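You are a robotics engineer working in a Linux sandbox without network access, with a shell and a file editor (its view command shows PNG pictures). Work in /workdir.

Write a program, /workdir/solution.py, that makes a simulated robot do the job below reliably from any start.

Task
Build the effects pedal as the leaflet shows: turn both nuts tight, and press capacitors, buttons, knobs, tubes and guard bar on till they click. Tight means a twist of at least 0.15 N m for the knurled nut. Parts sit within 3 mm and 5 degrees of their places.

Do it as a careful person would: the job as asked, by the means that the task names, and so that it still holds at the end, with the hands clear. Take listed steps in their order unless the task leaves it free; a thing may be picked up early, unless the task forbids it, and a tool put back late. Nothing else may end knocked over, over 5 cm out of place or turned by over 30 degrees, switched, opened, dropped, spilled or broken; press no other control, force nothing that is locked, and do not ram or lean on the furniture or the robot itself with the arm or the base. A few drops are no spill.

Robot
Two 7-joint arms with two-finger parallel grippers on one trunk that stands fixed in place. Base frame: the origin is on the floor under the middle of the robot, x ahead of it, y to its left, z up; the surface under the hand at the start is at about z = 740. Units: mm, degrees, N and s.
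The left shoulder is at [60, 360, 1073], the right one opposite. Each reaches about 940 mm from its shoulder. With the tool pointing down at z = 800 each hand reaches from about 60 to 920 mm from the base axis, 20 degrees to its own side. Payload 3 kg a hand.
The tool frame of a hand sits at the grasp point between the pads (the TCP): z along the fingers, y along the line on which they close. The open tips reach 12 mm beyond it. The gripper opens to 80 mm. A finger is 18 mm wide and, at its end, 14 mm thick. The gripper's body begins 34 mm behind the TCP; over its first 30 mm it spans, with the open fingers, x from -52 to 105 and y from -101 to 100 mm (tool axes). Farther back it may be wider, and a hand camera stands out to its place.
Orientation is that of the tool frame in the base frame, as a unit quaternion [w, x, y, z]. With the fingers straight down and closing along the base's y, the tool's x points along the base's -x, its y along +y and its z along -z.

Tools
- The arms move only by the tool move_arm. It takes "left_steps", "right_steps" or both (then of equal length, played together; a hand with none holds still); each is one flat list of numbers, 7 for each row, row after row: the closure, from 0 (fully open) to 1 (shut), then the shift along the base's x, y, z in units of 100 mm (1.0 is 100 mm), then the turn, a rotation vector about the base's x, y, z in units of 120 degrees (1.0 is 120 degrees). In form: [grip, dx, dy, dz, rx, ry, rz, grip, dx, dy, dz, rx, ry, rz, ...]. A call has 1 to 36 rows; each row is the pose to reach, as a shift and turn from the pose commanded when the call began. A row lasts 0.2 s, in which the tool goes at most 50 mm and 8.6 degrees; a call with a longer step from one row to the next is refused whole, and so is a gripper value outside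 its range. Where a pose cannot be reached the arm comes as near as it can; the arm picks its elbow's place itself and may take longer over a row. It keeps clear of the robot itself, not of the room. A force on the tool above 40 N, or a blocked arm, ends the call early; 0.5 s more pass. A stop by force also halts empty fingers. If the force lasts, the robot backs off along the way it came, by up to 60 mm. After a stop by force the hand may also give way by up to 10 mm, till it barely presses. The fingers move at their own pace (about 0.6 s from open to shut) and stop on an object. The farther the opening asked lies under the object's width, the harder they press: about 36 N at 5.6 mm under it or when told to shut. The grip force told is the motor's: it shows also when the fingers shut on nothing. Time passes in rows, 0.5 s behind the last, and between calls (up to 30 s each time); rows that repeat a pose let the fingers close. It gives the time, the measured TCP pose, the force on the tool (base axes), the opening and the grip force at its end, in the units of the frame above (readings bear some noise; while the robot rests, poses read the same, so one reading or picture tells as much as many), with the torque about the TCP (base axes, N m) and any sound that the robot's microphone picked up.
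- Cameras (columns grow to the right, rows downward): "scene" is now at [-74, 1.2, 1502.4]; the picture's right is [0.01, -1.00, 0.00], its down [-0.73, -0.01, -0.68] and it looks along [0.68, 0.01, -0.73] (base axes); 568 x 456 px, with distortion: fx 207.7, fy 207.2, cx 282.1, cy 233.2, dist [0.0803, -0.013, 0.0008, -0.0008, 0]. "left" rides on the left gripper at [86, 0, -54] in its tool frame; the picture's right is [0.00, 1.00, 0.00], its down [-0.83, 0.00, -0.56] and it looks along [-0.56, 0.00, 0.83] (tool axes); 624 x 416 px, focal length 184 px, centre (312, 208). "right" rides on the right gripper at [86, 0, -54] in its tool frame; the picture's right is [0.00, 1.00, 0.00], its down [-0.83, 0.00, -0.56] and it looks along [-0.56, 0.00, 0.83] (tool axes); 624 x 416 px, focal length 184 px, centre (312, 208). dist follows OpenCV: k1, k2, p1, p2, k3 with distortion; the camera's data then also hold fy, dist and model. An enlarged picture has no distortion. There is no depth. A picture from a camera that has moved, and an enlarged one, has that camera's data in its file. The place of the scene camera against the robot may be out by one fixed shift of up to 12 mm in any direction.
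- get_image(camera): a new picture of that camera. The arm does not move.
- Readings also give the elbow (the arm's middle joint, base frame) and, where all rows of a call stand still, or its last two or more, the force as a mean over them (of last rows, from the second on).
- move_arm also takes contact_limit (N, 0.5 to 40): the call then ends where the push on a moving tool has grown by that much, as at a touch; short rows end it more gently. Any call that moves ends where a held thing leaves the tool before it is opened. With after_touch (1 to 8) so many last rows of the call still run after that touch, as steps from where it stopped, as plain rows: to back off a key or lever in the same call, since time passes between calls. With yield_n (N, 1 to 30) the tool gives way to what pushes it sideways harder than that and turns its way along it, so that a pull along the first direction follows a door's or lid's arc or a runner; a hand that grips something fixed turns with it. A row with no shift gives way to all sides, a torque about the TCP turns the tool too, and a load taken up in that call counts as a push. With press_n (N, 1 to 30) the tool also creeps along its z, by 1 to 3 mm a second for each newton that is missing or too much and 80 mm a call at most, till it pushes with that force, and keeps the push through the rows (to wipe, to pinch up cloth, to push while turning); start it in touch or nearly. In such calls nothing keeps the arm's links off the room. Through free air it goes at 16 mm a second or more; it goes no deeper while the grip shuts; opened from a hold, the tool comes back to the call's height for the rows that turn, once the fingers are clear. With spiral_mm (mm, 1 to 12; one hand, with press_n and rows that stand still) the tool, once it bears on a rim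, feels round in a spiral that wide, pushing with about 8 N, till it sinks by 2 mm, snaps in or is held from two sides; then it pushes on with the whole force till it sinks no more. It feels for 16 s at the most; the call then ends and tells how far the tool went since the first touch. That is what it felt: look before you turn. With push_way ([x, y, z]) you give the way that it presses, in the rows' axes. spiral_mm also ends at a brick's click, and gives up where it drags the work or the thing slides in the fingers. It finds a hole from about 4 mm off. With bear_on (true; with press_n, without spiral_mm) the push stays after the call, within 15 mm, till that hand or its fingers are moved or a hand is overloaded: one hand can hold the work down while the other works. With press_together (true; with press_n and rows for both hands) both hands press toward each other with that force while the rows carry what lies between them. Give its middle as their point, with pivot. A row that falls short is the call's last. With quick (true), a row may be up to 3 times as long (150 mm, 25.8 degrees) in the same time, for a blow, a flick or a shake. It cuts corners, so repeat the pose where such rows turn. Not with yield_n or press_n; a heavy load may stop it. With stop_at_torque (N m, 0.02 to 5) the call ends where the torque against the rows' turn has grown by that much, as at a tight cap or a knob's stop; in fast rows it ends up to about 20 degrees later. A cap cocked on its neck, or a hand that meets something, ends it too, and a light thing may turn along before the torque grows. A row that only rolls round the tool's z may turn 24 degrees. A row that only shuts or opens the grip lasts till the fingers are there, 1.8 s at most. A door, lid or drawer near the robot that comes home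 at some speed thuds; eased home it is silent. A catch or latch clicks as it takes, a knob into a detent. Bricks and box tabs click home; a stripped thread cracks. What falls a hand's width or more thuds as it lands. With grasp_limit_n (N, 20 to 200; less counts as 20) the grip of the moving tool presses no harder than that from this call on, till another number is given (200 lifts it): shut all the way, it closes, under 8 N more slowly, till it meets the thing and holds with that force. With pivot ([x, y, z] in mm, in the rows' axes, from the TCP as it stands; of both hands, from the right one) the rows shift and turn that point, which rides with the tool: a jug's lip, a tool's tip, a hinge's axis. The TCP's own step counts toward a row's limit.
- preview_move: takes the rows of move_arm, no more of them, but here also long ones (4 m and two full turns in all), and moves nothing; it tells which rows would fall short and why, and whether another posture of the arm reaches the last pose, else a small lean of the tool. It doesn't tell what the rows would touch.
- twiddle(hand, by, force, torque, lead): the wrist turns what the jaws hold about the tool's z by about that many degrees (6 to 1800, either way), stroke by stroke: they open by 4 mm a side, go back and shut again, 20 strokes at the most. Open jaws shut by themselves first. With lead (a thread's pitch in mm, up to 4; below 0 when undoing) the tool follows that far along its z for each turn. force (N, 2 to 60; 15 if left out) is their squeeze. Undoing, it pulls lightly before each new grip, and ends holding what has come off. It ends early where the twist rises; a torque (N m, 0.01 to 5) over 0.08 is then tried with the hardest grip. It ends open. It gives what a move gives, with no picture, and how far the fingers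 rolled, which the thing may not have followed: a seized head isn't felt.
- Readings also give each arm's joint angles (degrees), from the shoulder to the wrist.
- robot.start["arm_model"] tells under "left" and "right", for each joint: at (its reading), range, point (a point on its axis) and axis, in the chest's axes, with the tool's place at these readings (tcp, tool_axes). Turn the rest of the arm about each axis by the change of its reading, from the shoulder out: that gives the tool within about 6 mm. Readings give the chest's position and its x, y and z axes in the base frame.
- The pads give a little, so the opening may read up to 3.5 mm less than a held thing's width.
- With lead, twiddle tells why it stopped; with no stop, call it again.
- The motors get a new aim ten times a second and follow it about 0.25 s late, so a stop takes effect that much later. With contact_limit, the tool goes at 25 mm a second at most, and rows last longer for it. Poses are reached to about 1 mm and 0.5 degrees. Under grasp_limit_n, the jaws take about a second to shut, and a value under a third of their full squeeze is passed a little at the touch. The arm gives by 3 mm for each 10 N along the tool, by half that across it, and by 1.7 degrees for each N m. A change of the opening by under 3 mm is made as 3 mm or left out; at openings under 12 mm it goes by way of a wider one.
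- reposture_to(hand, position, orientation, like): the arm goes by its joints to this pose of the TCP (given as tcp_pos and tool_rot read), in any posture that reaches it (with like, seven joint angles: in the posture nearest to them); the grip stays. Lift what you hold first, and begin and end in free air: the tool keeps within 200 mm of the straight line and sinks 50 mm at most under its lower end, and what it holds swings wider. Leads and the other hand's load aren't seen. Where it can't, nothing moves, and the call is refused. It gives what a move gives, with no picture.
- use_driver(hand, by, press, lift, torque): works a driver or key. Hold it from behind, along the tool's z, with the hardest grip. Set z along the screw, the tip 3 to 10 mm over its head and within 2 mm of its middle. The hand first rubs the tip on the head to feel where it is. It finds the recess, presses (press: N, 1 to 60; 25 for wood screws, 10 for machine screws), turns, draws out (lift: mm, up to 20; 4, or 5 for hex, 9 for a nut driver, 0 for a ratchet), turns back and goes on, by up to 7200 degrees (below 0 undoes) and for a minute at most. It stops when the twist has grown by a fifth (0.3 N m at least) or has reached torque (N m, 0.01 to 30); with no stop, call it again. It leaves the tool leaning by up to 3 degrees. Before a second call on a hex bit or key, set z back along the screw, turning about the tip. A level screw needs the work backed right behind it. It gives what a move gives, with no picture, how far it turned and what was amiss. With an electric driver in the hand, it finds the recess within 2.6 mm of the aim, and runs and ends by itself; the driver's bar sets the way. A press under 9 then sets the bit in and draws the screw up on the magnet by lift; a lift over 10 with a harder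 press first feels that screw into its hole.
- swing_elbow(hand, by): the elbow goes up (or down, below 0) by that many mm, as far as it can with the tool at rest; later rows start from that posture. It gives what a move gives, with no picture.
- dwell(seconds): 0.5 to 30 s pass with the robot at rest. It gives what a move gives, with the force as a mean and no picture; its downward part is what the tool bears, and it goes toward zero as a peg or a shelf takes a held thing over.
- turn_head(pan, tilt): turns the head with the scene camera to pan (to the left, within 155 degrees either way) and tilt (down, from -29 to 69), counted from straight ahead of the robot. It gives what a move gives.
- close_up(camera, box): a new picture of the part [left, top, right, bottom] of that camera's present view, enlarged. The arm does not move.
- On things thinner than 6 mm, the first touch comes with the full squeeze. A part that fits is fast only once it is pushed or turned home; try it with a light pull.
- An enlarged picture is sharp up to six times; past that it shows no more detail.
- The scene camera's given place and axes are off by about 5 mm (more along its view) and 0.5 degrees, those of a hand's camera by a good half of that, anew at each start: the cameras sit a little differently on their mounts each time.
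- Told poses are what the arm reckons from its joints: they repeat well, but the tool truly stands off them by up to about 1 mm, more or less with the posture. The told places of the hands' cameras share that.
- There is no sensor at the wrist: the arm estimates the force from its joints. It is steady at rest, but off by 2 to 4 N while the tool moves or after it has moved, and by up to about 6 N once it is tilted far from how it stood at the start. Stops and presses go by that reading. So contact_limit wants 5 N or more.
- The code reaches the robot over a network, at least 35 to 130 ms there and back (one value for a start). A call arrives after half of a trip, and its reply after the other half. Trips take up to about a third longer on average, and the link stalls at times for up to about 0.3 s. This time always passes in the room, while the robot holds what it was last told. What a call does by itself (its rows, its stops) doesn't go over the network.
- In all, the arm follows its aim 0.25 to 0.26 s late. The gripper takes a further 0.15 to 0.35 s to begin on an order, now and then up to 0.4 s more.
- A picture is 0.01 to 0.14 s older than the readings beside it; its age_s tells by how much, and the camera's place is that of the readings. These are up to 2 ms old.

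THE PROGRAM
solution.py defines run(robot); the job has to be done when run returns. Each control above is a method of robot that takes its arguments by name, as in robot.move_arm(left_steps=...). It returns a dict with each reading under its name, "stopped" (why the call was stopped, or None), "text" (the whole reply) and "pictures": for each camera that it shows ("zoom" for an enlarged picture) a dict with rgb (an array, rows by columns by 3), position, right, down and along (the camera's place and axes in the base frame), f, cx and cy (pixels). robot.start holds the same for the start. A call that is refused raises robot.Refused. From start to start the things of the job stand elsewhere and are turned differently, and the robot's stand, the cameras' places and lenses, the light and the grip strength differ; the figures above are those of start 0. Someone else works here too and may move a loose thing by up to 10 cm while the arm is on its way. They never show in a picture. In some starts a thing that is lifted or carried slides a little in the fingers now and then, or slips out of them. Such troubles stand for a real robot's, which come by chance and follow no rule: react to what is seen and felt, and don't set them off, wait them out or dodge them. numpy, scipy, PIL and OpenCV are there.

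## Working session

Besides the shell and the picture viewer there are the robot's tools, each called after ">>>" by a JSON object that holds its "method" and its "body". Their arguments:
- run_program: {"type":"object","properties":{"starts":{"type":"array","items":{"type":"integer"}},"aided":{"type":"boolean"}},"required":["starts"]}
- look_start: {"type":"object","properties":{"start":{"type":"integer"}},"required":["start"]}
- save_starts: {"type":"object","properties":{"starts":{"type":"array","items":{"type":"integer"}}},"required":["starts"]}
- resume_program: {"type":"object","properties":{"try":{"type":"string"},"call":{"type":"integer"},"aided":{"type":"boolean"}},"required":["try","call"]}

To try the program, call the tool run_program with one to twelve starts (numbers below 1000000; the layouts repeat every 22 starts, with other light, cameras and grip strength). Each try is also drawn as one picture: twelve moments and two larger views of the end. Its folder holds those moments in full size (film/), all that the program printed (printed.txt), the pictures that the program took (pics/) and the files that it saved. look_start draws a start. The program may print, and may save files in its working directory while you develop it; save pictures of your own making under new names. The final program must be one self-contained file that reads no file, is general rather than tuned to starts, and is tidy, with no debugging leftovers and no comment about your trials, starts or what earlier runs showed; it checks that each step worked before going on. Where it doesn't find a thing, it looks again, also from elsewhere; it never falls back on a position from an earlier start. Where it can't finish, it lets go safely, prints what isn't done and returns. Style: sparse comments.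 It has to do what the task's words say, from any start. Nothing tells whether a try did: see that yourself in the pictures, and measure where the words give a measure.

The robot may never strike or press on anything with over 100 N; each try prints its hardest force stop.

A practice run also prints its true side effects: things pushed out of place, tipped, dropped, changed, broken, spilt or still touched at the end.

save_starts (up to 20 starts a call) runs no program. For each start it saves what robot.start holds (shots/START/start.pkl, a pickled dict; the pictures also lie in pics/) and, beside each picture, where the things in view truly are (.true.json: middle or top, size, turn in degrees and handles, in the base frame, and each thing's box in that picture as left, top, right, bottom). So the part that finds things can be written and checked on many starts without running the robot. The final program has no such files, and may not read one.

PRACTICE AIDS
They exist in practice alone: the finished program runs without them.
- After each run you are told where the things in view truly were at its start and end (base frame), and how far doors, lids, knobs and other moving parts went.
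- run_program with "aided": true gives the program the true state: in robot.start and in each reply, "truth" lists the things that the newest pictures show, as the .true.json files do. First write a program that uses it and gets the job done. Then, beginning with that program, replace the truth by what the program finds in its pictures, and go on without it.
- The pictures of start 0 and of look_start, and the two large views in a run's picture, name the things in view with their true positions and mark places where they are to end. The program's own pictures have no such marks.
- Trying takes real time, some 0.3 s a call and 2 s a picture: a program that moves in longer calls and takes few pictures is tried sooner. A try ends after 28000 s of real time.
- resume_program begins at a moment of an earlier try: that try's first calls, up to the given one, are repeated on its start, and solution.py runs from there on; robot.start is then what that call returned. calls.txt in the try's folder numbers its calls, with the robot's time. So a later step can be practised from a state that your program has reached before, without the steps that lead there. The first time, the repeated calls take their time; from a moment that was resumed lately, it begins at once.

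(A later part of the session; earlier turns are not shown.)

View /tmp/m.png

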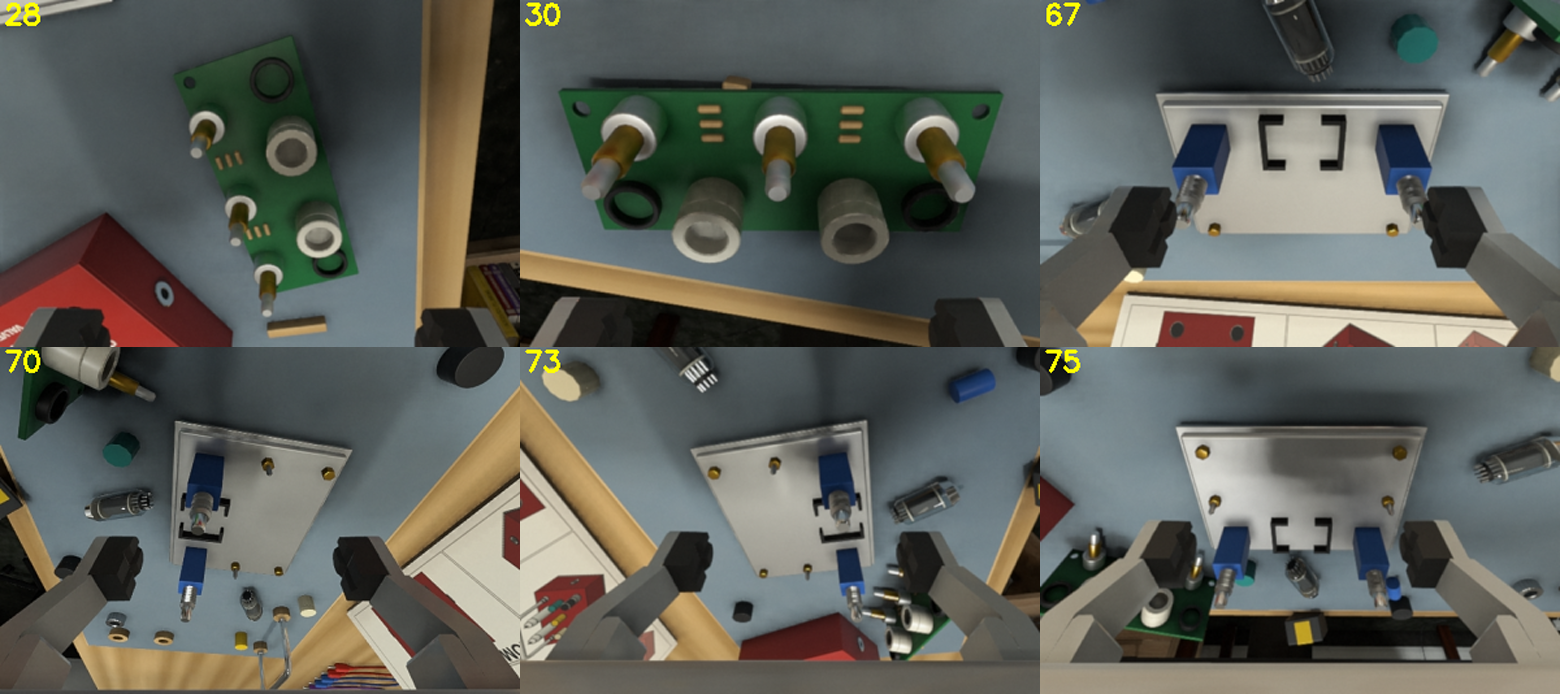

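```bash
cd /workdir; cat src/50_plans*
```

```text
# ---------------------------------------------------------------- grasps and plans

HOVER = 42
AWKWARD = 14


class Grasp:
    """The tool's pose in a part's frame, the part's width between the pads, and which way is up in that frame.
    Tipped is how the tool leans when it lets go, if the part is to topple then."""

    def __init__(self, hold, width, cost, gaps=(10, 5), up=Z):
        self.hold, self.width, self.cost, self.gaps, self.up = hold, width, cost, gaps, up
        self.tipped, self.in_holes = None, False
        self.least = width - 4.5

    def way_out(self, tool):
        return -tool.axis if self.in_holes else rise(tool)


class Seat:
    """A part's place on its host. The part first meets the host at entry above that place, and is past every rim at play.
    It finds its way in from up to catch aside. The camera takes it for farther off in the hand than it is, by bias."""

    def __init__(self, kind, host, place, entry, play, catch=1.2, bias=0.7):
        self.kind, self.host, self.place = kind, host, Pose(place)
        self.entry, self.play, self.catch, self.bias = entry, play, catch, bias
        self.snaps = kind not in (BOARD, TRANSFORMER, COVER, NUT)
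        self.thing, self.done, self.tries = None, False, 0


def leaflet_steps():
    steps = [(BOARD, BASE, [(26, 0, 18.4)], 9, 1.6, 1.2, 0),
             (TRANSFORMER, BASE, [(-34, 0, 23.5)], 7, 2.7, 1.2, 0),
             (CAPACITOR, BOARD, [(14, 53 * s, 12) for s in SIDES], 5, 2.9, 0.6, 1.1),
             (COVER, BASE, [(0, 0, 6.3)], 62, 2.7, 1.2, 0),
             (NUT, BASE, [(*at, 52.8) for at in SWITCHES], 20, 8.5),
             (BUTTON, BASE, [(*at, 68.5) for at in SWITCHES], 7, 4),
             (CREAM_KNOB, BOARD, [(-19, 44, 40)], 11, 4.5),
             (YELLOW_KNOB, BOARD, [(-19, 0, 40)], 11, 4.5),
             (TEAL_KNOB, BOARD, [(-19, -44, 40)], 11, 4.5),
             (TUBE, BOARD, [(14, 24 * s, 42) for s in SIDES], 15, 5.2),
             (BAR, COVER, [(40, 0, 78)], 8, 5.2, 1.6, 0.5)]
    return [Seat(kind, host, place, *fit) for kind, host, places, *fit in steps for place in places]


def pad_reach(R, direction):
    """How far the pads stand out from the TCP in a direction."""
    P = finger_points(0)
    return float(((P[P[:, 2] > -8] * vec(1, 0, 1)) @ R.T @ direction).max())


def from_above(point, width, yaw, lean, cost, gaps=(10, 5)):
    """A grasp from a part's top whose lowest pad corner is level with the point."""
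    R = turn(Z, yaw) @ turn(Y, lean) @ DOWN
    return Grasp(Pose(vec(*point) + pad_reach(R, -Z) * Z, R), width, cost + abs(lean) / 10, gaps)


def from_side(kind, R, cost, offset=(0, 0, 0)):
    """A grasp of a round part that lies with its x down. One that is askew may turn the part square."""
    along, length, diameter = abs(R[2, 1]), 2 * kind.half + 3 * (kind is TUBE), 2 * kind.radius
    across = np.sqrt(1 - min(along, 1) ** 2)
    width = (diameter + 2 * PAD * along) / across if kind is TUBE and along < 0.9 else length * along + diameter * across
    grasp = Grasp(Pose(vec(*offset) + (kind.radius - 1.6 - pad_reach(R, X)) * X, R), width, cost, up=-X)
    if min(along, across) > 0.1:
        grasp.least = min(length, diameter) - 4.5
    return grasp


def by_rods(places, leans):
    """Grasps of the bar as it lies with its x down, at places given as y, z and yaw."""
    return [Grasp(Pose(vec(depth - pad_reach(R, X), y, z), R), 8, abs(lean) / 8 + (7 - depth) / 2, (16, 8), -X)
            for y, z, yaw in places for lean in leans for depth in (7, 4.5, 2.6)
            for R in [turn(X, yaw) @ SIDEWAYS @ turn(Y, lean)]]


def through_holes(yaw, lean):
    """The cover, by the web between the holes for the tubes."""
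    R = turn(Z, yaw) @ turn(Y, lean) @ DOWN
    grasp = Grasp(Pose(vec(40, 0, 40.5) - 6 * R[:, 2], R), 30, abs(lean) / 4, [4])
    grasp.in_holes = True
    return grasp


SIDEWAYS = np.array([-Z, Y, X]).T


def over_bar(lean, cost):
    R = turn(Y, lean) @ downward(90)
    grasp = Grasp(Pose(19 * Z - 3 * R[:, 2], R), 8, cost, [14])
    grasp.tipped = turn(X, 30 if R[0, 2] > 0 else -30)
    return grasp


@cache
def taking_grasps(kind):
    """For the top of a part that the other hand holds out."""
    if kind is BAR:
        return seating_grasps(kind)[:3]
    return [from_above((0, 0, 1), 2 * kind.radius, 0, lean, 0) for lean in ([0] if kind is NUT else [0, 10, 20])]


@cache
def giving_grasps(kind):
    """For the lower half of a lying part."""
    if kind is BAR:
        return by_rods([(58 * s, -8, 0) for s in SIDES], (0, -12, 12))
    return [from_side(kind, R, lean / 8, (0, 0, -1 - pad_reach(R, Z)))
            for lean in (0, 12) for R in [SIDEWAYS @ turn(Y, -lean)]]


@cache
def seating_grasps(kind):
    leans = (0, -10, 10, -20, 20, -30, 30)
    if kind is BOARD:
        return [from_above((14, 0, 8.5), 70, yaw, lean, 0) for yaw in (0, 180) for lean in leans]
    if kind is COVER:
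        return [through_holes(180, lean) for lean in (0, -8, 8, -16, 16)]
    if kind is TRANSFORMER:
        return [from_above((0, 0, z), width, yaw, lean, z / 4) for width, yaw in ((30, 90), (40, 0))
                for z in (0, 3, 5) for lean in leans]
    if kind is BAR:
        return [over_bar(lean, abs(lean) / 10) for lean in leans]
    feet = {CAPACITOR: (7.5, 11), NUT: (1.6, 3), BUTTON: (2.5, 5), TUBE: [28]}.get(kind, (3, 6))
    return [from_above((0, 0, foot - kind.half), 2 * kind.radius, 0, lean, (foot - feet[0]) / 3)
            for foot in feet for lean in ([0] if kind is NUT else leans)]


@cache
def pressing_grasps(kind):
    """The shut fingertips on a part's top."""
    top = kind.points[:, 2].max() + 1.5
    return [from_above((0, 0, top), 0, 90, lean, 0, [0]) for lean in (0, -10, 10, -20, 20, -30, 30)]


@cache
def fetching_grasps(kind):
    """Every grasp that serves to carry a part elsewhere."""
    leans, offsets = (0, -12, 12, -24, 24, -34, 34, -44, 44), (0, -5, 5)
    if kind is TRANSFORMER:
        return [from_above(x * heading(yaw) + z * Z, width, yaw, lean, (z + 6 + abs(x)) / 3)
                for width, yaw in ((30, 90), (40, 0)) for z in (-6, 0, 4) for lean in leans for x in offsets]
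    if kind is COVER:
        return seating_grasps(kind) + [through_holes(0, lean) for lean in (0, -8, 8)]
    if kind is BAR:
        places = [(58 * s, -8, yaw) for s in SIDES for yaw in (0, 180)] + list(grid((0, -32, 32), [19], (90, 270)))
        return [over_bar(lean, 6 - abs(lean) / 10) for lean in (-42, -30, -18, 18, 30, 42)] + by_rods(places, leans)
    if not kind.round:
        return seating_grasps(kind)
    upright = [from_above((x, 0, foot - kind.half), 2 * kind.radius, 0, lean, (foot + abs(x)) / 3)
               for foot in (1.6, kind.half) for lean in leans for x in offsets]
    if kind is TUBE:
        sides = [(0, 0, offsets + (-12, 12)), (90, 3, [0])]
        sides += [(s * a, 2 + a / 15, (0, -7, 7)) for a in (15, 30, 45) for s in SIDES]
    else:
        sides = [(0, 0, offsets), (90, 1, offsets)]
        sides += [(a, 6 - abs(wrap(a - 45, 90)) / 10, [0] if 30 < a < 150 else offsets) for a in range(0, 180, 15) if a % 90]
    return upright + [from_side(kind, R, cost + abs(lean) / 10 + abs(x) / 3 + high / 2,
                                vec(-high, 0, x + 1.5) if kind is TUBE else turn(X, yaw) @ vec(-high, 0, x))
                      for side, cost, xs in sides for yaw in (side, side + 180) for lean in leans
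                      for x in xs for high in (0, 2.5) for R in [turn(X, yaw) @ SIDEWAYS @ turn(Y, lean)]]


@cache
def righting_grasps(kind):
    """For a part that stands on a wrong face. Taken well aslant, it can be toppled onto a better one."""
    if kind.round:
        half, ups, yaws, lifts = vec(kind.radius, kind.radius, kind.half), [turn(X, 180)], [0], [0]
    else:
        half, ups, yaws, lifts = kind.solids[0].hi, [turn(X, 180), turn(X, 90), turn(Y, 90)], range(0, 360, 90), (0, 5, 10)
    grasps = []
    for up in ups:
        for yaw, lean, lift in grid(yaws, (44, 0, 20, -20), lifts):
            thickness, across, height = abs(turn(Z, yaw) @ up) @ half
            point = max(0, 12 - thickness) * (lean > 40) * heading(yaw) + (max(-height, height - 22) + 1.6 + lift) * Z
            grasp = from_above(point, 2 * across, yaw, lean, 8 * (lean < 40) + lift / 3)
            grasp.hold, grasp.up = Pose(R=up.T) @ grasp.hold, up[2]
            grasp.tipped = turn(Y, -31 if kind is NUT else -27) if lean > 40 else None
            if lean < 40 or (grasp.tipped @ DOWN @ grasp.hold.R.T)[2, 2] > up[2, 2] + 0.5:
                grasps.append(grasp)
    return grasps


def upset(thing):
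    z = thing.pose.axis[2]
    return z < -0.6 if thing.kind.round else thing.kind is TRANSFORMER and z < 0.6


def alike(kind, pose):
    """The poses that a part of this kind can't be told from."""
    if kind.round and abs(pose.axis[2]) < 0.95:
        pose = Pose(pose.p, pose.R @ turn(Z, bearing(-pose.R[2])))
    step = 15 if kind.round else 180 if kind in (TRANSFORMER, BAR) else 360
    return [pose @ Pose(R=turn(Z, yaw)) for yaw in range(0, 360, step)]


def rise(tool):
    """The steepest way up between the pads."""
    return unit(Z - tool.R[:, 1] * tool.R[2, 1])


def room(bench, tool, opening, ignore=(), own=None):
    """By how much the hand is clearer of everything than it has to be, in mm."""
    fingers, body = tool @ finger_points(round(opening)), tool @ BODY
    return min(4 * (bench.over_floor(fingers).min() - 0.8), bench.clearance(fingers, (own, *ignore)).min() - 1.2,
               bench.over_floor(body).min() - 4, bench.clearance(body, ignore).min() - 4)


def finger_room(bench, tool):
    """The same for fingers that open or shut there."""
    return min(room(bench, tool, opening) for opening in (0, 27, 54, 80))


def access(bench, tool, grasp, gaps, ignore=(), own=None):
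    """The cost and the opening of coming down to a grasp."""
    best = np.inf, None
    for k, gap in enumerate(gaps):
        least = room(bench, tool, grasp.width + gap, ignore, own)
        for height, extra in ((0, 0), (8, gap), (20, gap), (HOVER, gap)):
            if least > 0:
                least = min(least, room(bench, tool.shifted(height * grasp.way_out(tool)), grasp.width + extra, ignore, own))
        if least > 0:
            best = min(best, (k + 3 * ramp(least, 3, 0), grasp.width + gap))
    return best


class Reach:
    """A way for an arm to have a part in a grasp."""

    def __init__(self, cost, arm, grasp, pose, opening=None):
        self.cost, self.arm, self.grasp, self.pose, self.opening = cost, arm, grasp, pose, opening
        self.tool = pose @ grasp.hold


def best_reach(bench, choices, poses, gaps=None, ignore=(), own=None):
    """The cheapest reach among (arm, grasp, further cost) choices and the part's poses, or None."""
    options = [Reach(cost + arm.strain(pose @ grasp.hold), arm, grasp, pose)
               for arm, grasp, cost in choices for pose in poses if pose.R[2] @ grasp.hold.axis < -0.6]
    best = None
    for option in sorted(options, key=lambda o: o.cost):
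        if option.cost >= (best.cost if best else np.inf):
            break
        cost, option.opening = access(bench, option.tool, option.grasp, gaps or option.grasp.gaps, ignore, own)
        option.cost += cost + option.arm.dread(option.tool)
        if own and np.isfinite(cost):
            eye = option.tool.shifted(HOVER * rise(option.tool)) @ EYE
            option.cost += 6 * bench.screened(option.pose @ own.kind.points, eye, [own])
        if option.cost < (best.cost if best else np.inf):
            best = option
    return best


class Planner:
    """Finds ways from where a part lies to one of some open seats."""

    def __init__(self, bench, arms, thing, seats):
        self.bench, self.arms, self.thing, self.seats = bench, arms, thing, seats
        self.kind, self.known = thing.kind, {}

    def seating(self, arm, grasp):
        if (arm, grasp) not in self.known:
            poses = [pose for seat in self.seats for pose in alike(self.kind, seat)]
            ignore = [self.thing] + self.bench.of(BOARD) * (self.kind is COVER)
            self.known[arm, grasp] = best_reach(self.bench, [(arm, grasp, grasp.cost)], poses, [4.4], ignore)
        return self.known[arm, grasp]

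    def taking(self, arm):
        """The best grasp in which to take the part from the other hand, and its cost.
        Where none gets it to a seat, it can still be stood on the mat and picked anew."""
        detour = np.inf if self.kind in (TUBE, BAR) else AWKWARD
        return min(((grasp, reach.cost if (reach := self.seating(arm, grasp)) else detour + grasp.cost)
                    for grasp in taking_grasps(self.kind)), key=lambda option: option[1])

    def lying(self, pose):
        return (self.kind.round or self.kind is BAR) and abs(pose.axis[2]) < 0.6

    def pick(self, pose):
        """The pick from which the part gets to a seat without being put down."""
        if self.lying(pose):
            choices = [(giver, grasp, grasp.cost + self.taking(taker)[1])
                       for giver, taker in (self.arms, self.arms[::-1]) for grasp in giving_grasps(self.kind)]
        else:
            choices = [(arm, grasp, seating.cost) for arm in self.arms for grasp in seating_grasps(self.kind)
                       if (seating := self.seating(arm, grasp))]
        return best_reach(self.bench, choices, alike(self.kind, pose), own=self.thing)


def fetching(bench, arms, thing):
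    grasps = (righting_grasps if upset(thing) else fetching_grasps)(thing.kind)
    choices = [(arm, grasp, grasp.cost) for arm in arms for grasp in grasps]
    return best_reach(bench, choices, alike(thing.kind, thing.pose), own=thing)


def free_spots(bench, thing):
    """Points on bare mat with room for the thing, those that both arms reach well first."""
    under = (thing.distance(bench.cells + 5 * Z) < 20) & (bench.inside(bench.cells) > 4) & (thing.kind is COVER)
    bare = cv2.distanceTransform(np.pad(bench.bare | under, 1).astype(np.uint8), cv2.DIST_L2, 3)[1:-1, 1:-1] * CELL
    P, bare = bench.cells[::10, ::10].reshape(-1, 3), bare[::10, ::10].ravel()
    radius = thing.kind.size * (0.5 if thing.kind.big else 1)
    spare = np.minimum(bare - 0.6 * radius, bench.clearance(P + 8 * Z, [thing], 120) - radius)
    cost = np.hypot(0.7 * (P[:, 0] - 540), P[:, 1]) / 50 + 5 * ramp(spare, 35, 5)
    spots = []
    for k in np.argsort(cost):
        if spare[k] > 5 and all(norm(P[k] - p) > 40 for p in spots):
            spots.append(P[k])
    return spots


def putting(bench, arm, grasp, thing, onward=None):
    """Where the arm can put down a part that it has in a grasp; best where onward(pose) finds a cheap next pick."""
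    kind, found, topples = thing.kind, [], grasp.tipped is not None
    held = grasp.tipped @ DOWN @ grasp.hold.R.T if topples else swing(grasp.up, Z)
    flat, height = resting(kind, held)
    lift = max(1.5 - (grasp.hold @ finger_points(round(grasp.width) + 8) @ held[2]).min(),
               1.5 - (kind.points @ held[2]).min() if topples else height)
    for k, spot in enumerate(free_spots(bench, thing)[:25]):
        for yaw in range(0, 360, 45):
            rest = Pose(spot + height * Z, turn(Z, yaw) @ flat)
            there = Pose(spot + lift * Z, turn(Z, yaw) @ held)
            if bench.clearance(rest @ kind.points, [thing]).min() > 4:
                reach = best_reach(bench, [(arm, grasp, k / 3)], [there], [4 if grasp.in_holes else 6], [thing])
                following = reach and (onward(rest) if onward else reach)
                if following:
                    reach.cost += following.cost
                    found.append(reach)
        if len(found) > 5:
            break
    return min(found, key=lambda reach: reach.cost, default=None)
```

```bash
cd /workdir; cat src/40_sight*
```

```text
# ---------------------------------------------------------------- finding things

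TRAY = 9
CELL = 1.5
FAINT, SURE = 0.4, 0.58


class Thing:
    def __init__(self, kind, pose, score=1.0):
        self.kind, self.pose, self.score = kind, pose, score
        self.fixed = kind.name in ("base", "stand", "leaflet", "obstacle")
        self.inspected = self.carried = self.cleared = self.felt = False
        self.setbacks = 0

    @property
    def pose(self):
        return self._pose

    @pose.setter
    def pose(self, pose):
        self._pose, self.points = pose, pose @ self.kind.points
        self.bounds = self.points.min(0), self.points.max(0)

    @property
    def sure(self):
        return self.fixed or self.score > SURE

    def distance(self, P):
        return self.kind.distance(self.pose.inv @ P)

    def overlaps(self, other):
        return (norm(self.pose.p - other.pose.p) < self.kind.size + other.kind.size and
                min(other.distance(np.vstack([self.points, self.pose.p])).min(), self.distance(other.points).min()) < -3)


class Bench:
    """The mat on its tray, the table around it, and what is known to be on them."""

    def __init__(self, middle):
        self.level, self.middle, self.things, self.mistakes = middle[2], middle, [], []
        self.mat, self.half, self.front = Pose(middle), vec(400, 500), -np.inf
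        xs, ys = np.arange(-250, 235, CELL), np.arange(-460, 460, CELL)
        self.cells = middle + grid(xs, ys, [0]).reshape(len(xs), len(ys), 3)
        self.bare = np.zeros(self.cells.shape[:2], bool)

    def of(self, kind):
        return [thing for thing in self.things if thing.kind is kind]

    def with_things(self, things):
        bench = copy(self)
        bench.things = list(things)
        return bench

    def inside(self, P):
        """How far within the tray's border."""
        return (self.half - abs((self.mat.inv @ P)[..., :2])).min(-1)

    def floor(self, P, overhang=0):
        return self.level - TRAY * (self.inside(P) < -overhang)

    def support(self, p):
        """The height of the surface under a point."""
        heights = [self.floor(p, 4)]
        for thing in self.things:
            deck, q = thing.kind.deck, thing.pose.inv @ p
            if deck and q[2] > deck.hi[2] and (abs(q[:2]) < deck.hi[:2]).all():
                heights.append((thing.pose @ vec(*q[:2], deck.hi[2]))[2])
        return max(heights)

    def over_floor(self, P):
        above = P[:, 2] - self.level
        return np.minimum(above + TRAY, np.maximum(above, -self.inside(P)))

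    def clearance(self, P, ignore=(), limit=20):
        """The distance of each point from the nearest thing, up to the limit."""
        gap, lo, hi = np.full(len(P), float(limit)), P.min(0) - limit, P.max(0) + limit
        for thing in self.things:
            low, high = thing.bounds
            if thing not in ignore and (low < hi).all() and (high > lo).all():
                near = ((P > low - limit) & (P < high + limit)).all(1)
                if near.any():
                    gap[near] = np.minimum(gap[near], thing.distance(P[near]))
        return gap

    def screened(self, P, eye, own):
        """The share of the points that large things hide from the eye."""
        near = [t for t in self.things if t.kind.big and t not in own and norm(t.pose.p - P[0]) < 300]
        return float(hidden(P, eye, [Placed(solid, t.pose) for t in near for solid in t.kind.opaque], 0).mean())

    def rectangle(self, mask):
        """The pose and half sizes of the smallest rectangle around the cells."""
        centre, size, degrees = cv2.minAreaRect((self.cells[mask] - self.middle)[:, :2].astype(np.float32))
        return Pose(self.middle + vec(*centre, 0), turn(Z, degrees)), vec(*size) / 2


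class View:
    """Pictures from one camera position, laid out on the bench's cells at a height over the mat or over a thing's deck."""

    def __init__(self, pictures, bench, height=10, on=None):
        self.pictures, self.bench, self.eye = pictures, bench, pictures[0].camera.p
        self.ground = (on.pose @ on.kind.deck.hi)[2] if on else bench.level
        self.P = P = bench.cells + (self.ground - bench.level + height) * Z
        self.tints, self.source = np.zeros(P.shape, np.float32), np.full(P.shape[:2], -1)
        best = np.zeros(P.shape[:2])
        if on:
            best[(abs((bench.of(BASE)[0].pose.inv @ P)[..., :2]) > BASE.deck.hi[:2] + 10).any(-1)] = np.inf
        for k, picture in enumerate(pictures):
            uv = picture.project(P)
            merit = np.minimum(np.minimum(uv, vec(picture.width, picture.height) - uv).min(-1), 60) * picture.f
            take = merit > best
            take[take] = picture.shows(P[take])
            self.tints[take], self.source[take], best[take] = picture.tint(P[take]), k, merit[take]
        self.free = (self.source >= 0).astype(np.uint8)

    def slid(self, P, z):
        """The points, moved along their lines of sight to a level."""
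        return self.eye + (P - self.eye) * (z - self.eye[2]) / np.minimum(P[..., 2:] - self.eye[2], -40)

    def blank(self, thing):
        for P in (thing.pose @ solid.points for solid in thing.kind.solids):
            if self.ground == self.bench.level or P[:, 2].max() > self.ground + 1:
                cells = (self.slid(P, self.P[0, 0, 2]) - self.P[0, 0]) / CELL
                hull = cv2.convexHull(np.round(cells[:, 1::-1]).astype(np.int32))
                cv2.fillConvexPoly(self.free, hull, 0)
                cv2.polylines(self.free, [hull], True, 0, 3)

    def peaks(self, cue, radius, count):
        """The cells around which a patch of the cue stands out most."""
        cue = (cue * self.free).astype(np.float32)
        narrow, wide = (cv2.GaussianBlur(cue, (0, 0), k * radius / CELL) for k in (0.7, 1.6))
        response, found = (narrow - 0.8 * wide) * (self.source >= 0), []
        while len(found) < count and response.max() > 0.035:
            found.append(np.unravel_index(response.argmax(), response.shape))
            cv2.circle(response, (int(found[-1][1]), int(found[-1][0])), int(1.8 * radius / CELL), 0, -1)
        return found

    def sightings(self, kind, count):
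        within = self.bench.inside(self.P) > {STAND: 14, BAR: -50}.get(kind, -np.inf)
        cue = kind.cue(self.tints) * within * (self.P[..., 0] > self.bench.front + 8)
        height = {COVER: 30, TRANSFORMER: 20}.get(kind, 10)
        radius = {BAR: 66, TUBE: 16, TRANSFORMER: 20}.get(kind, 30 if kind.patch > 30 else 10)
        found = []
        for cell in self.peaks(cue, kind.patch, count):
            point = self.slid(self.P[cell], self.ground + self.bench.floor(self.P[cell]) - self.bench.level + height)
            around = point + 0.6 * kind.size * grid((-1, 0, 1), (-1, 0, 1), [0])
            shown = [p for p in self.pictures if p.shows(around).any()] if kind.big else []
            thing = locate(kind, point, shown or [self.pictures[self.source[cell]]], self.bench, radius)
            coarse = ramp(self.pictures[self.source[cell]].scale(point), 1.1, 0.7) * (kind in (NUT, TUBE))
            thing.score *= 1 - 0.45 * max(coarse, ramp(-self.bench.inside(thing.pose.p), 50, 110))
            if kind.round:
                thing.score = min(thing.score, 1.2 - 1.1 * self.bench.screened(thing.points, self.eye, []))
            found.append(thing)
        return [thing for thing in found if thing.pose.p[0] > self.bench.front]


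def agreement(kind, pose, pictures):
    """How much more the part's place than its surroundings has the part's colour."""
    inside, outside = [], []
    for picture in pictures:
        spots = pose @ kind.spots
        halo = pose.p + (kind.size + 5) * rim(1, 0, ANY)[:, 0] @ swing(Z, picture.camera.p - pose.p).T
        if kind is BAR:
            halo = pose @ np.vstack([kind.spots * vec(1, 1 + 0.2 * s, 1) + 12 * s * Z for s in SIDES])
        spots, halo = spots[picture.shows(spots)], halo[picture.shows(halo)]
        for P, rates in ((spots, inside), (halo, outside)):
            tints = picture.tint(P)
            if len(halo) > 4:
                tints[:, 2] = picture.light(P) - np.median(picture.light(halo))
            rates += list(kind.cue(tints))
    return np.mean(inside or [0]) - (2 if kind is BAR else 0 if kind.big else 1) * np.mean(outside or [0])


def taping(pose, pictures):
    """How much more the transformer's tape than the rest of its faces is yellow; a middle value if no tape is in view."""
    spots = TRANSFORMER.spots
    normals, tape = np.trunc(spots / abs(spots).max(0)), taped(spots)
    weight = vec(*(ramp(normals @ unit(pose.inv @ p.camera.p), 0.15, 0.4) * p.shows(pose @ spots) for p in pictures))
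    yellow = (weight * vec(*(TRANSFORMER.cue(p.tint(pose @ spots)) for p in pictures))).sum(0)
    weight = weight.sum(0)
    return (yellow[tape].sum() + 0.3) / (weight[tape].sum() + 1) - 2 * yellow[~tape].sum() / (weight[~tape].sum() + 1)


def rated(kind, fit, pictures):
    """The fitted thing with a score. Shiny parts mirror their neighbours, so from close by their edges count most."""
    match = taping(fit.pose, pictures) if kind is TRANSFORMER else agreement(kind, fit.pose, pictures)
    tint = ramp(match, 0.05, 0.7 if kind is STAND else 0.5)
    shiny = kind is BAR or kind in (TUBE, NUT) and pictures[0].scale(fit.pose.p) > 3.5
    least = 0.7 if shiny else 0.3
    edges = ramp(fit.seen, 0.15, 0.55) * {TUBE: fit.quality / 0.75, BAR: 2 * fit.quality - 0.35}.get(kind, fit.quality)
    return Thing(kind, fit.pose, float((least + (1 - least) * tint) * edges))


def best(things):
    return max(things, key=lambda thing: thing.score)


def tilts(pose, degrees):
    return [pose.nudged(np.r_[0, 0, 0, degrees * heading(a)]) for a in range(0, 360, 60)]


def locate(kind, point, pictures, bench, radius, leaning=False):
    """The thing that best explains the pictures, lying at rest within the radius of the point."""
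    step = 5 if kind.patch > 30 else {BAR: 4, TRANSFORMER: 3}.get(kind, 2)
    poses = [Pose((*point[:2], bench.support(point) + height), R) for R, height in (kind.leans if leaning else kind.rests)]
    if kind is STAND:
        poses = [pose.shifted(58 * s * pose.R[:, 1]) for pose in poses for s in SIDES]
    poses = sweep(kind, poses, pictures, level_shifts(radius, step), step)
    upright = [pose for pose in poses[3:] if kind.round and pose.axis[2] > 0.9]
    spread = (6, 6, 4, 5, 5, 5) if kind is BOARD else (6, 6, 1, 1, 1, 5) if kind.big else (4, 4, 1.5, 8, 8, 8)
    reaches = (6, 4, 3, 2, 1.2) if step > 2 else (2.5, 1.5, 1)
    thing = best(rated(kind, Fit(kind, pose, pictures, spread, reaches), pictures) for pose in poses[:3] + upright)
    if kind is TRANSFORMER and thing.score < 0.8 and not leaning:
        return best([thing, locate(kind, point, pictures, bench, radius, True)])
    return thing


def flipped(pose):
    return pose @ Pose(R=turn(X, 180))


def resting(kind, R):
    """The nearest attitude in which the part lies flat, and the height of its origin then."""
    ups = [(s * rest[2], height) for rest, height in kind.rests for s in SIDES]
    if kind.round:
        ups = [(np.sign(R[2, 2]) * Z, kind.half), (unit(R[2] * vec(1, 1, 0)), kind.radius)]
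    up, height = max(ups, key=lambda rest: R[2] @ rest[0])
    return swing(R @ up, Z) @ R, height


def at_rest(kind, pose, bench):
    R, height = resting(kind, pose.R)
    return Pose((*pose.p[:2], bench.support(pose.p) + height), R)


def lies_flat(thing, bench, degrees=3):
    return norm(thing.pose.gap(at_rest(thing.kind, thing.pose, bench))[3:]) < degrees


def refine(thing, pictures, bench, radius=8):
    """The thing as close pictures show it: flat on the bench, unless a tilt explains them clearly better."""
    kind = thing.kind

    def fitted(pose, spread, reaches=(2.5, 1.5, 0.9, 0.6)):
        return rated(kind, Fit(kind, pose, pictures, spread, (*reaches, 0.8, 0.6)), pictures)

    free, level = (5, 5, 5, 15, 15, 15), (4, 4, 0.4, 1, 1, 8)
    starts = sweep(kind, [thing.pose], pictures, level_shifts(radius, 2), 2)
    if thing.inspected:
        spread = (3, 3, 0.5, 1, 1, 3) if lies_flat(thing, bench) else (3, 3, 1.5, 3, 3, 3)
        return best(fitted(pose, spread) for pose in [thing.pose] + starts)
    if not kind.big:
        starts.append(locate(kind, thing.pose.p, pictures, bench, radius).pose)
    loose = best(fitted(pose, free) for pose in starts)
    if kind is BAR:
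        loose = best([loose] + [fitted(pose, free, (12, 8, 5, 3, 2, 1.2)) for pose in starts + tilts(starts[0], 10)])
    if kind is BOARD:
        return loose
    flat = best(fitted(at_rest(kind, pose, bench), level) for pose in starts + [loose.pose])
    others = [t for t in bench.things if norm(t.pose.p - thing.pose.p) > 5]
    propped = abs(bench.inside(flat.pose.p)) < kind.size or any(t.distance(flat.points).min() < 1 for t in others)
    if not kind.big and (propped or flat.score < 0.6):
        loose = best([loose] + [fitted(pose, free, (3, 2, 1.3, 0.9)) for pose in tilts(loose.pose, 22)])
    return loose if loose.score > flat.score + (0.04 if propped and not lies_flat(loose, bench, 6) else 0.2) else flat


def tube_marks(pose, picture):
    """The higher, the better a light cap at the pose's top and a dark band between pins at its foot match the picture."""
    out = unit((pose.inv @ picture.camera.p) * vec(1, 1, 0))
    around = vec(*[turn(Z, a) @ out for a in range(-48, 49, 3)])

    def patch(r, lo, hi):
        return picture.light(pose @ (r * around + np.arange(lo, hi + 0.1, 0.5)[:, None, None] * Z))

    def banding(light):
        return abs(light[3:] - light[:-3]).mean()

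    cap, band, pins = patch(7.5, 17, 25), patch(6.4, -22.5, -19.5), [patch(6, -18, -15), patch(6, -26.5, -24)]
    return (cap.mean() - 2.6 * band.mean() + 0.8 * sum(light.mean() for light in pins)
            + 2 * (banding(patch(6.2, -25, -17)) - banding(cap)))


def right_way_round(thing, pictures):
    """The part's pose with z toward its top, and how clearly the pictures tell the ends apart."""
    poses = thing.pose, flipped(thing.pose)
    if thing.kind is TUBE:
        fits = [Fit(TUBE, pose, pictures, (4, 4, 0.4, 1, 1, 4), (2.5, 1.5, 0.9, 0.6)) for pose in poses]
        scores = [sum(6 * fit.quality + tube_marks(fit.pose, picture) for picture in pictures) for fit in fits]
        poses, marks = (thing.pose, fits[1].pose), (scores[0] - scores[1]) / 4
    elif thing.kind is NUT:
        marks = 1 if thing.felt else np.sign(thing.pose.axis[2])
    else:
        marks = sum(top_marks(thing, picture) for picture in pictures) if thing.kind.round else 1
    return poses[int(marks < 0)], abs(marks)


def top_marks(thing, picture):
    """Above zero if the end that the picture shows says that the part's z points to its top.
    A capacitor's foot is blue; that of a button or knob has a hole, which doesn't show in deep shade."""
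    kind, pose = thing.kind, thing.pose
    end = np.sign((picture.camera.p - pose.p) @ pose.axis)
    inner, outer = (pose @ np.concatenate([rim(0.36 * kind.radius + s * d, end * kind.half, ANY, n=48)[:, 0]
                                           for d in (1, 1.6, 2.2)]) for s in SIDES)
    facing = end * unit(picture.camera.p - inner[0]) @ pose.axis
    if picture.shows(inner).mean() < 0.9:
        return 0.0
    if kind is CAPACITOR:
        foot, lit = kind.cue(picture.tint(inner)).mean(), 1
    else:
        light = picture.light(outer).mean()
        foot, lit = ramp(light - picture.light(inner).mean(), 0.1, 0.28), ramp(light, 1.7, 2.6)
    return float(end * ramp(facing, 0.15, 0.45) * ((1 - foot) * lit - foot))


def aligned(kind, pose, reference):
    """Of the poses that look like this one, the nearest to the reference."""
    if kind.round:
        sign = 1 if kind is TUBE else np.sign(pose.axis @ reference.axis)
        return Pose(pose.p, swing(reference.axis, sign * pose.axis) @ reference.R)
    yaws = (0, 180) if kind in (TRANSFORMER, STAND, BAR) else [0]
    return min((pose @ Pose(R=turn(Z, yaw)) for yaw in yaws), key=lambda p: norm(p.gap(reference)[3:]))


def mat_tint(picture, P):
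    """The mat is the bluest large area on the table."""
    tints = picture.tint(P[picture.shows(P)]) + picture.mount.cast
    blue = tints[:, 1] - tints[:, 0]
    return np.median(tints[blue > np.percentile(blue, 80) - 0.12], 0) * vec(1, 1, 0)


def patches(mask, least):
    """The connected patches of a mask that cover at least so many square mm."""
    n, labels, stats, _ = cv2.connectedComponentsWithStats(mask.astype(np.uint8))
    return [labels == k for k in range(1, n) if stats[k, cv2.CC_STAT_AREA] * CELL ** 2 >= least]


def find_mat(bench, views):
    """Takes the mat's place, and that of the table's front edge, from views."""
    wood = np.any([(wooden(view.tints) > 0.4) & (view.free > 0) for view in views], 0)
    bench.front = bench.cells[np.argmax(wood.mean(1) > 0.35), 0, 0]
    plain = np.any([(like(view.tints, 0, 0, 0.11) > 0.4) & (view.free > 0) for view in views], 0)
    pieces = patches(cv2.morphologyEx(plain.astype(np.uint8), cv2.MORPH_OPEN, np.ones((5, 5))), 8000)
    if pieces:
        bench.mat, half = bench.rectangle(np.any(pieces, 0))
        bench.half, bench.bare = half + 3.5, np.any(pieces, 0)
        bench.front = min(bench.front, bench.cells[bench.bare][:, 0].min())


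def find_leaflet(bench, pictures):
    poses = [Pose(bench.middle + vec(220, 0, -TRAY), R) for R, _ in LEAFLET.rests]
    pose = sweep(LEAFLET, poses, pictures, grid(np.arange(-72, 73, 8), np.arange(-200, 201, 10), [0]), 8)[0]
    fit = Fit(LEAFLET, pose, pictures, (20, 20, 0.5, 0.1, 0.1, 5), (14, 10, 7, 5))
    return Thing(LEAFLET, fit.pose if fit.quality > 0.4 else Pose(bench.middle + vec(180, 0, -TRAY)), fit.quality)


def obstacle(solid, pose, size):
    return Thing(Kind("obstacle", [solid], None, None, [], 0, size, []), pose)


def find_holders(bench, views):
    """The wooden rails and rings on the mat, as blocks to keep clear of."""
    wood = np.any([(wooden(view.tints) > 0.4) & (view.free > 0) for view in views], 0) & (bench.inside(bench.cells) > 14)
    holders = []
    for patch in patches(cv2.morphologyEx(wood.astype(np.uint8), cv2.MORPH_OPEN, np.ones((2, 2))), 90):
        pose, (a, b) = bench.rectangle(patch)
        solid = Post(max(a, b), (0, 12)) if min(a, b) > 0.8 * max(a, b) else Box((-a, a), (-b, b), (0, 9))
        holders.append(obstacle(solid, pose, np.hypot(a, b) + 6))
    return holders


def stood(stand):
    """The bar's pose in its stand."""
    return stand.pose.shifted(43 * Z)


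def holds_bar(stand, pictures):
    fits = [Fit(BAR, stood(stand), [picture], (1, 1, 1, 1, 1, 1)) for picture in pictures]
    return any(fit.quality > 0.32 and fit.seen > 0.5 for fit in fits)


def take_stock(bench, views, wanted):
    """Adds the things that the views show to the bench, up to the wanted number of each kind.
    Those seen but faintly so far have to give way to better ones."""
    def admit(found):
        for thing in sorted(found, key=lambda t: -t.score):
            mistaken = any(kind is thing.kind and norm(p - thing.pose.p) < 8 for kind, p in bench.mistakes)
            solid = [t for t in bench.things if t.kind.cue and (t.kind, thing.kind) != (STAND, BAR)]
            if (thing.score > FAINT and len(bench.of(thing.kind)) < wanted[thing.kind] and not mistaken
                    and not any(thing.overlaps(t) for t in solid)):
                for new in [thing] + [Thing(BAR, stood(thing))] * (thing.kind is STAND):
                    bench.things.append(new)
                    for view in views:
                        view.blank(new)

    def seek(kind):
        lacking = wanted[kind] - len(bench.of(kind))
        if lacking <= 0:
            return []
        found = [thing for view in views for thing in view.sightings(kind, 2 if kind.patch > 30 else lacking + 3)]
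        return found + [thing for thing in faint if thing.kind is kind]

    faint = [thing for thing in bench.things if not thing.sure]
    bench.things = [thing for thing in bench.things if thing.sure]
    for view in views:
        for thing in bench.things:
            view.blank(thing)
    if BAR in wanted:
        admit(Thing(BAR, stood(stand)) for stand in bench.of(STAND) if any(holds_bar(stand, v.pictures) for v in views))
    for kind in wanted:
        if kind.size > 25 and not kind.round and kind is not BAR:
            admit(seek(kind))
    admit([thing for kind in wanted if kind.round and kind not in (NUT, CREAM_KNOB) for thing in seek(kind)])
    admit([thing for kind in wanted if kind in (NUT, CREAM_KNOB) for thing in seek(kind)])
    if BAR in wanted:
        admit(seek(BAR))
```

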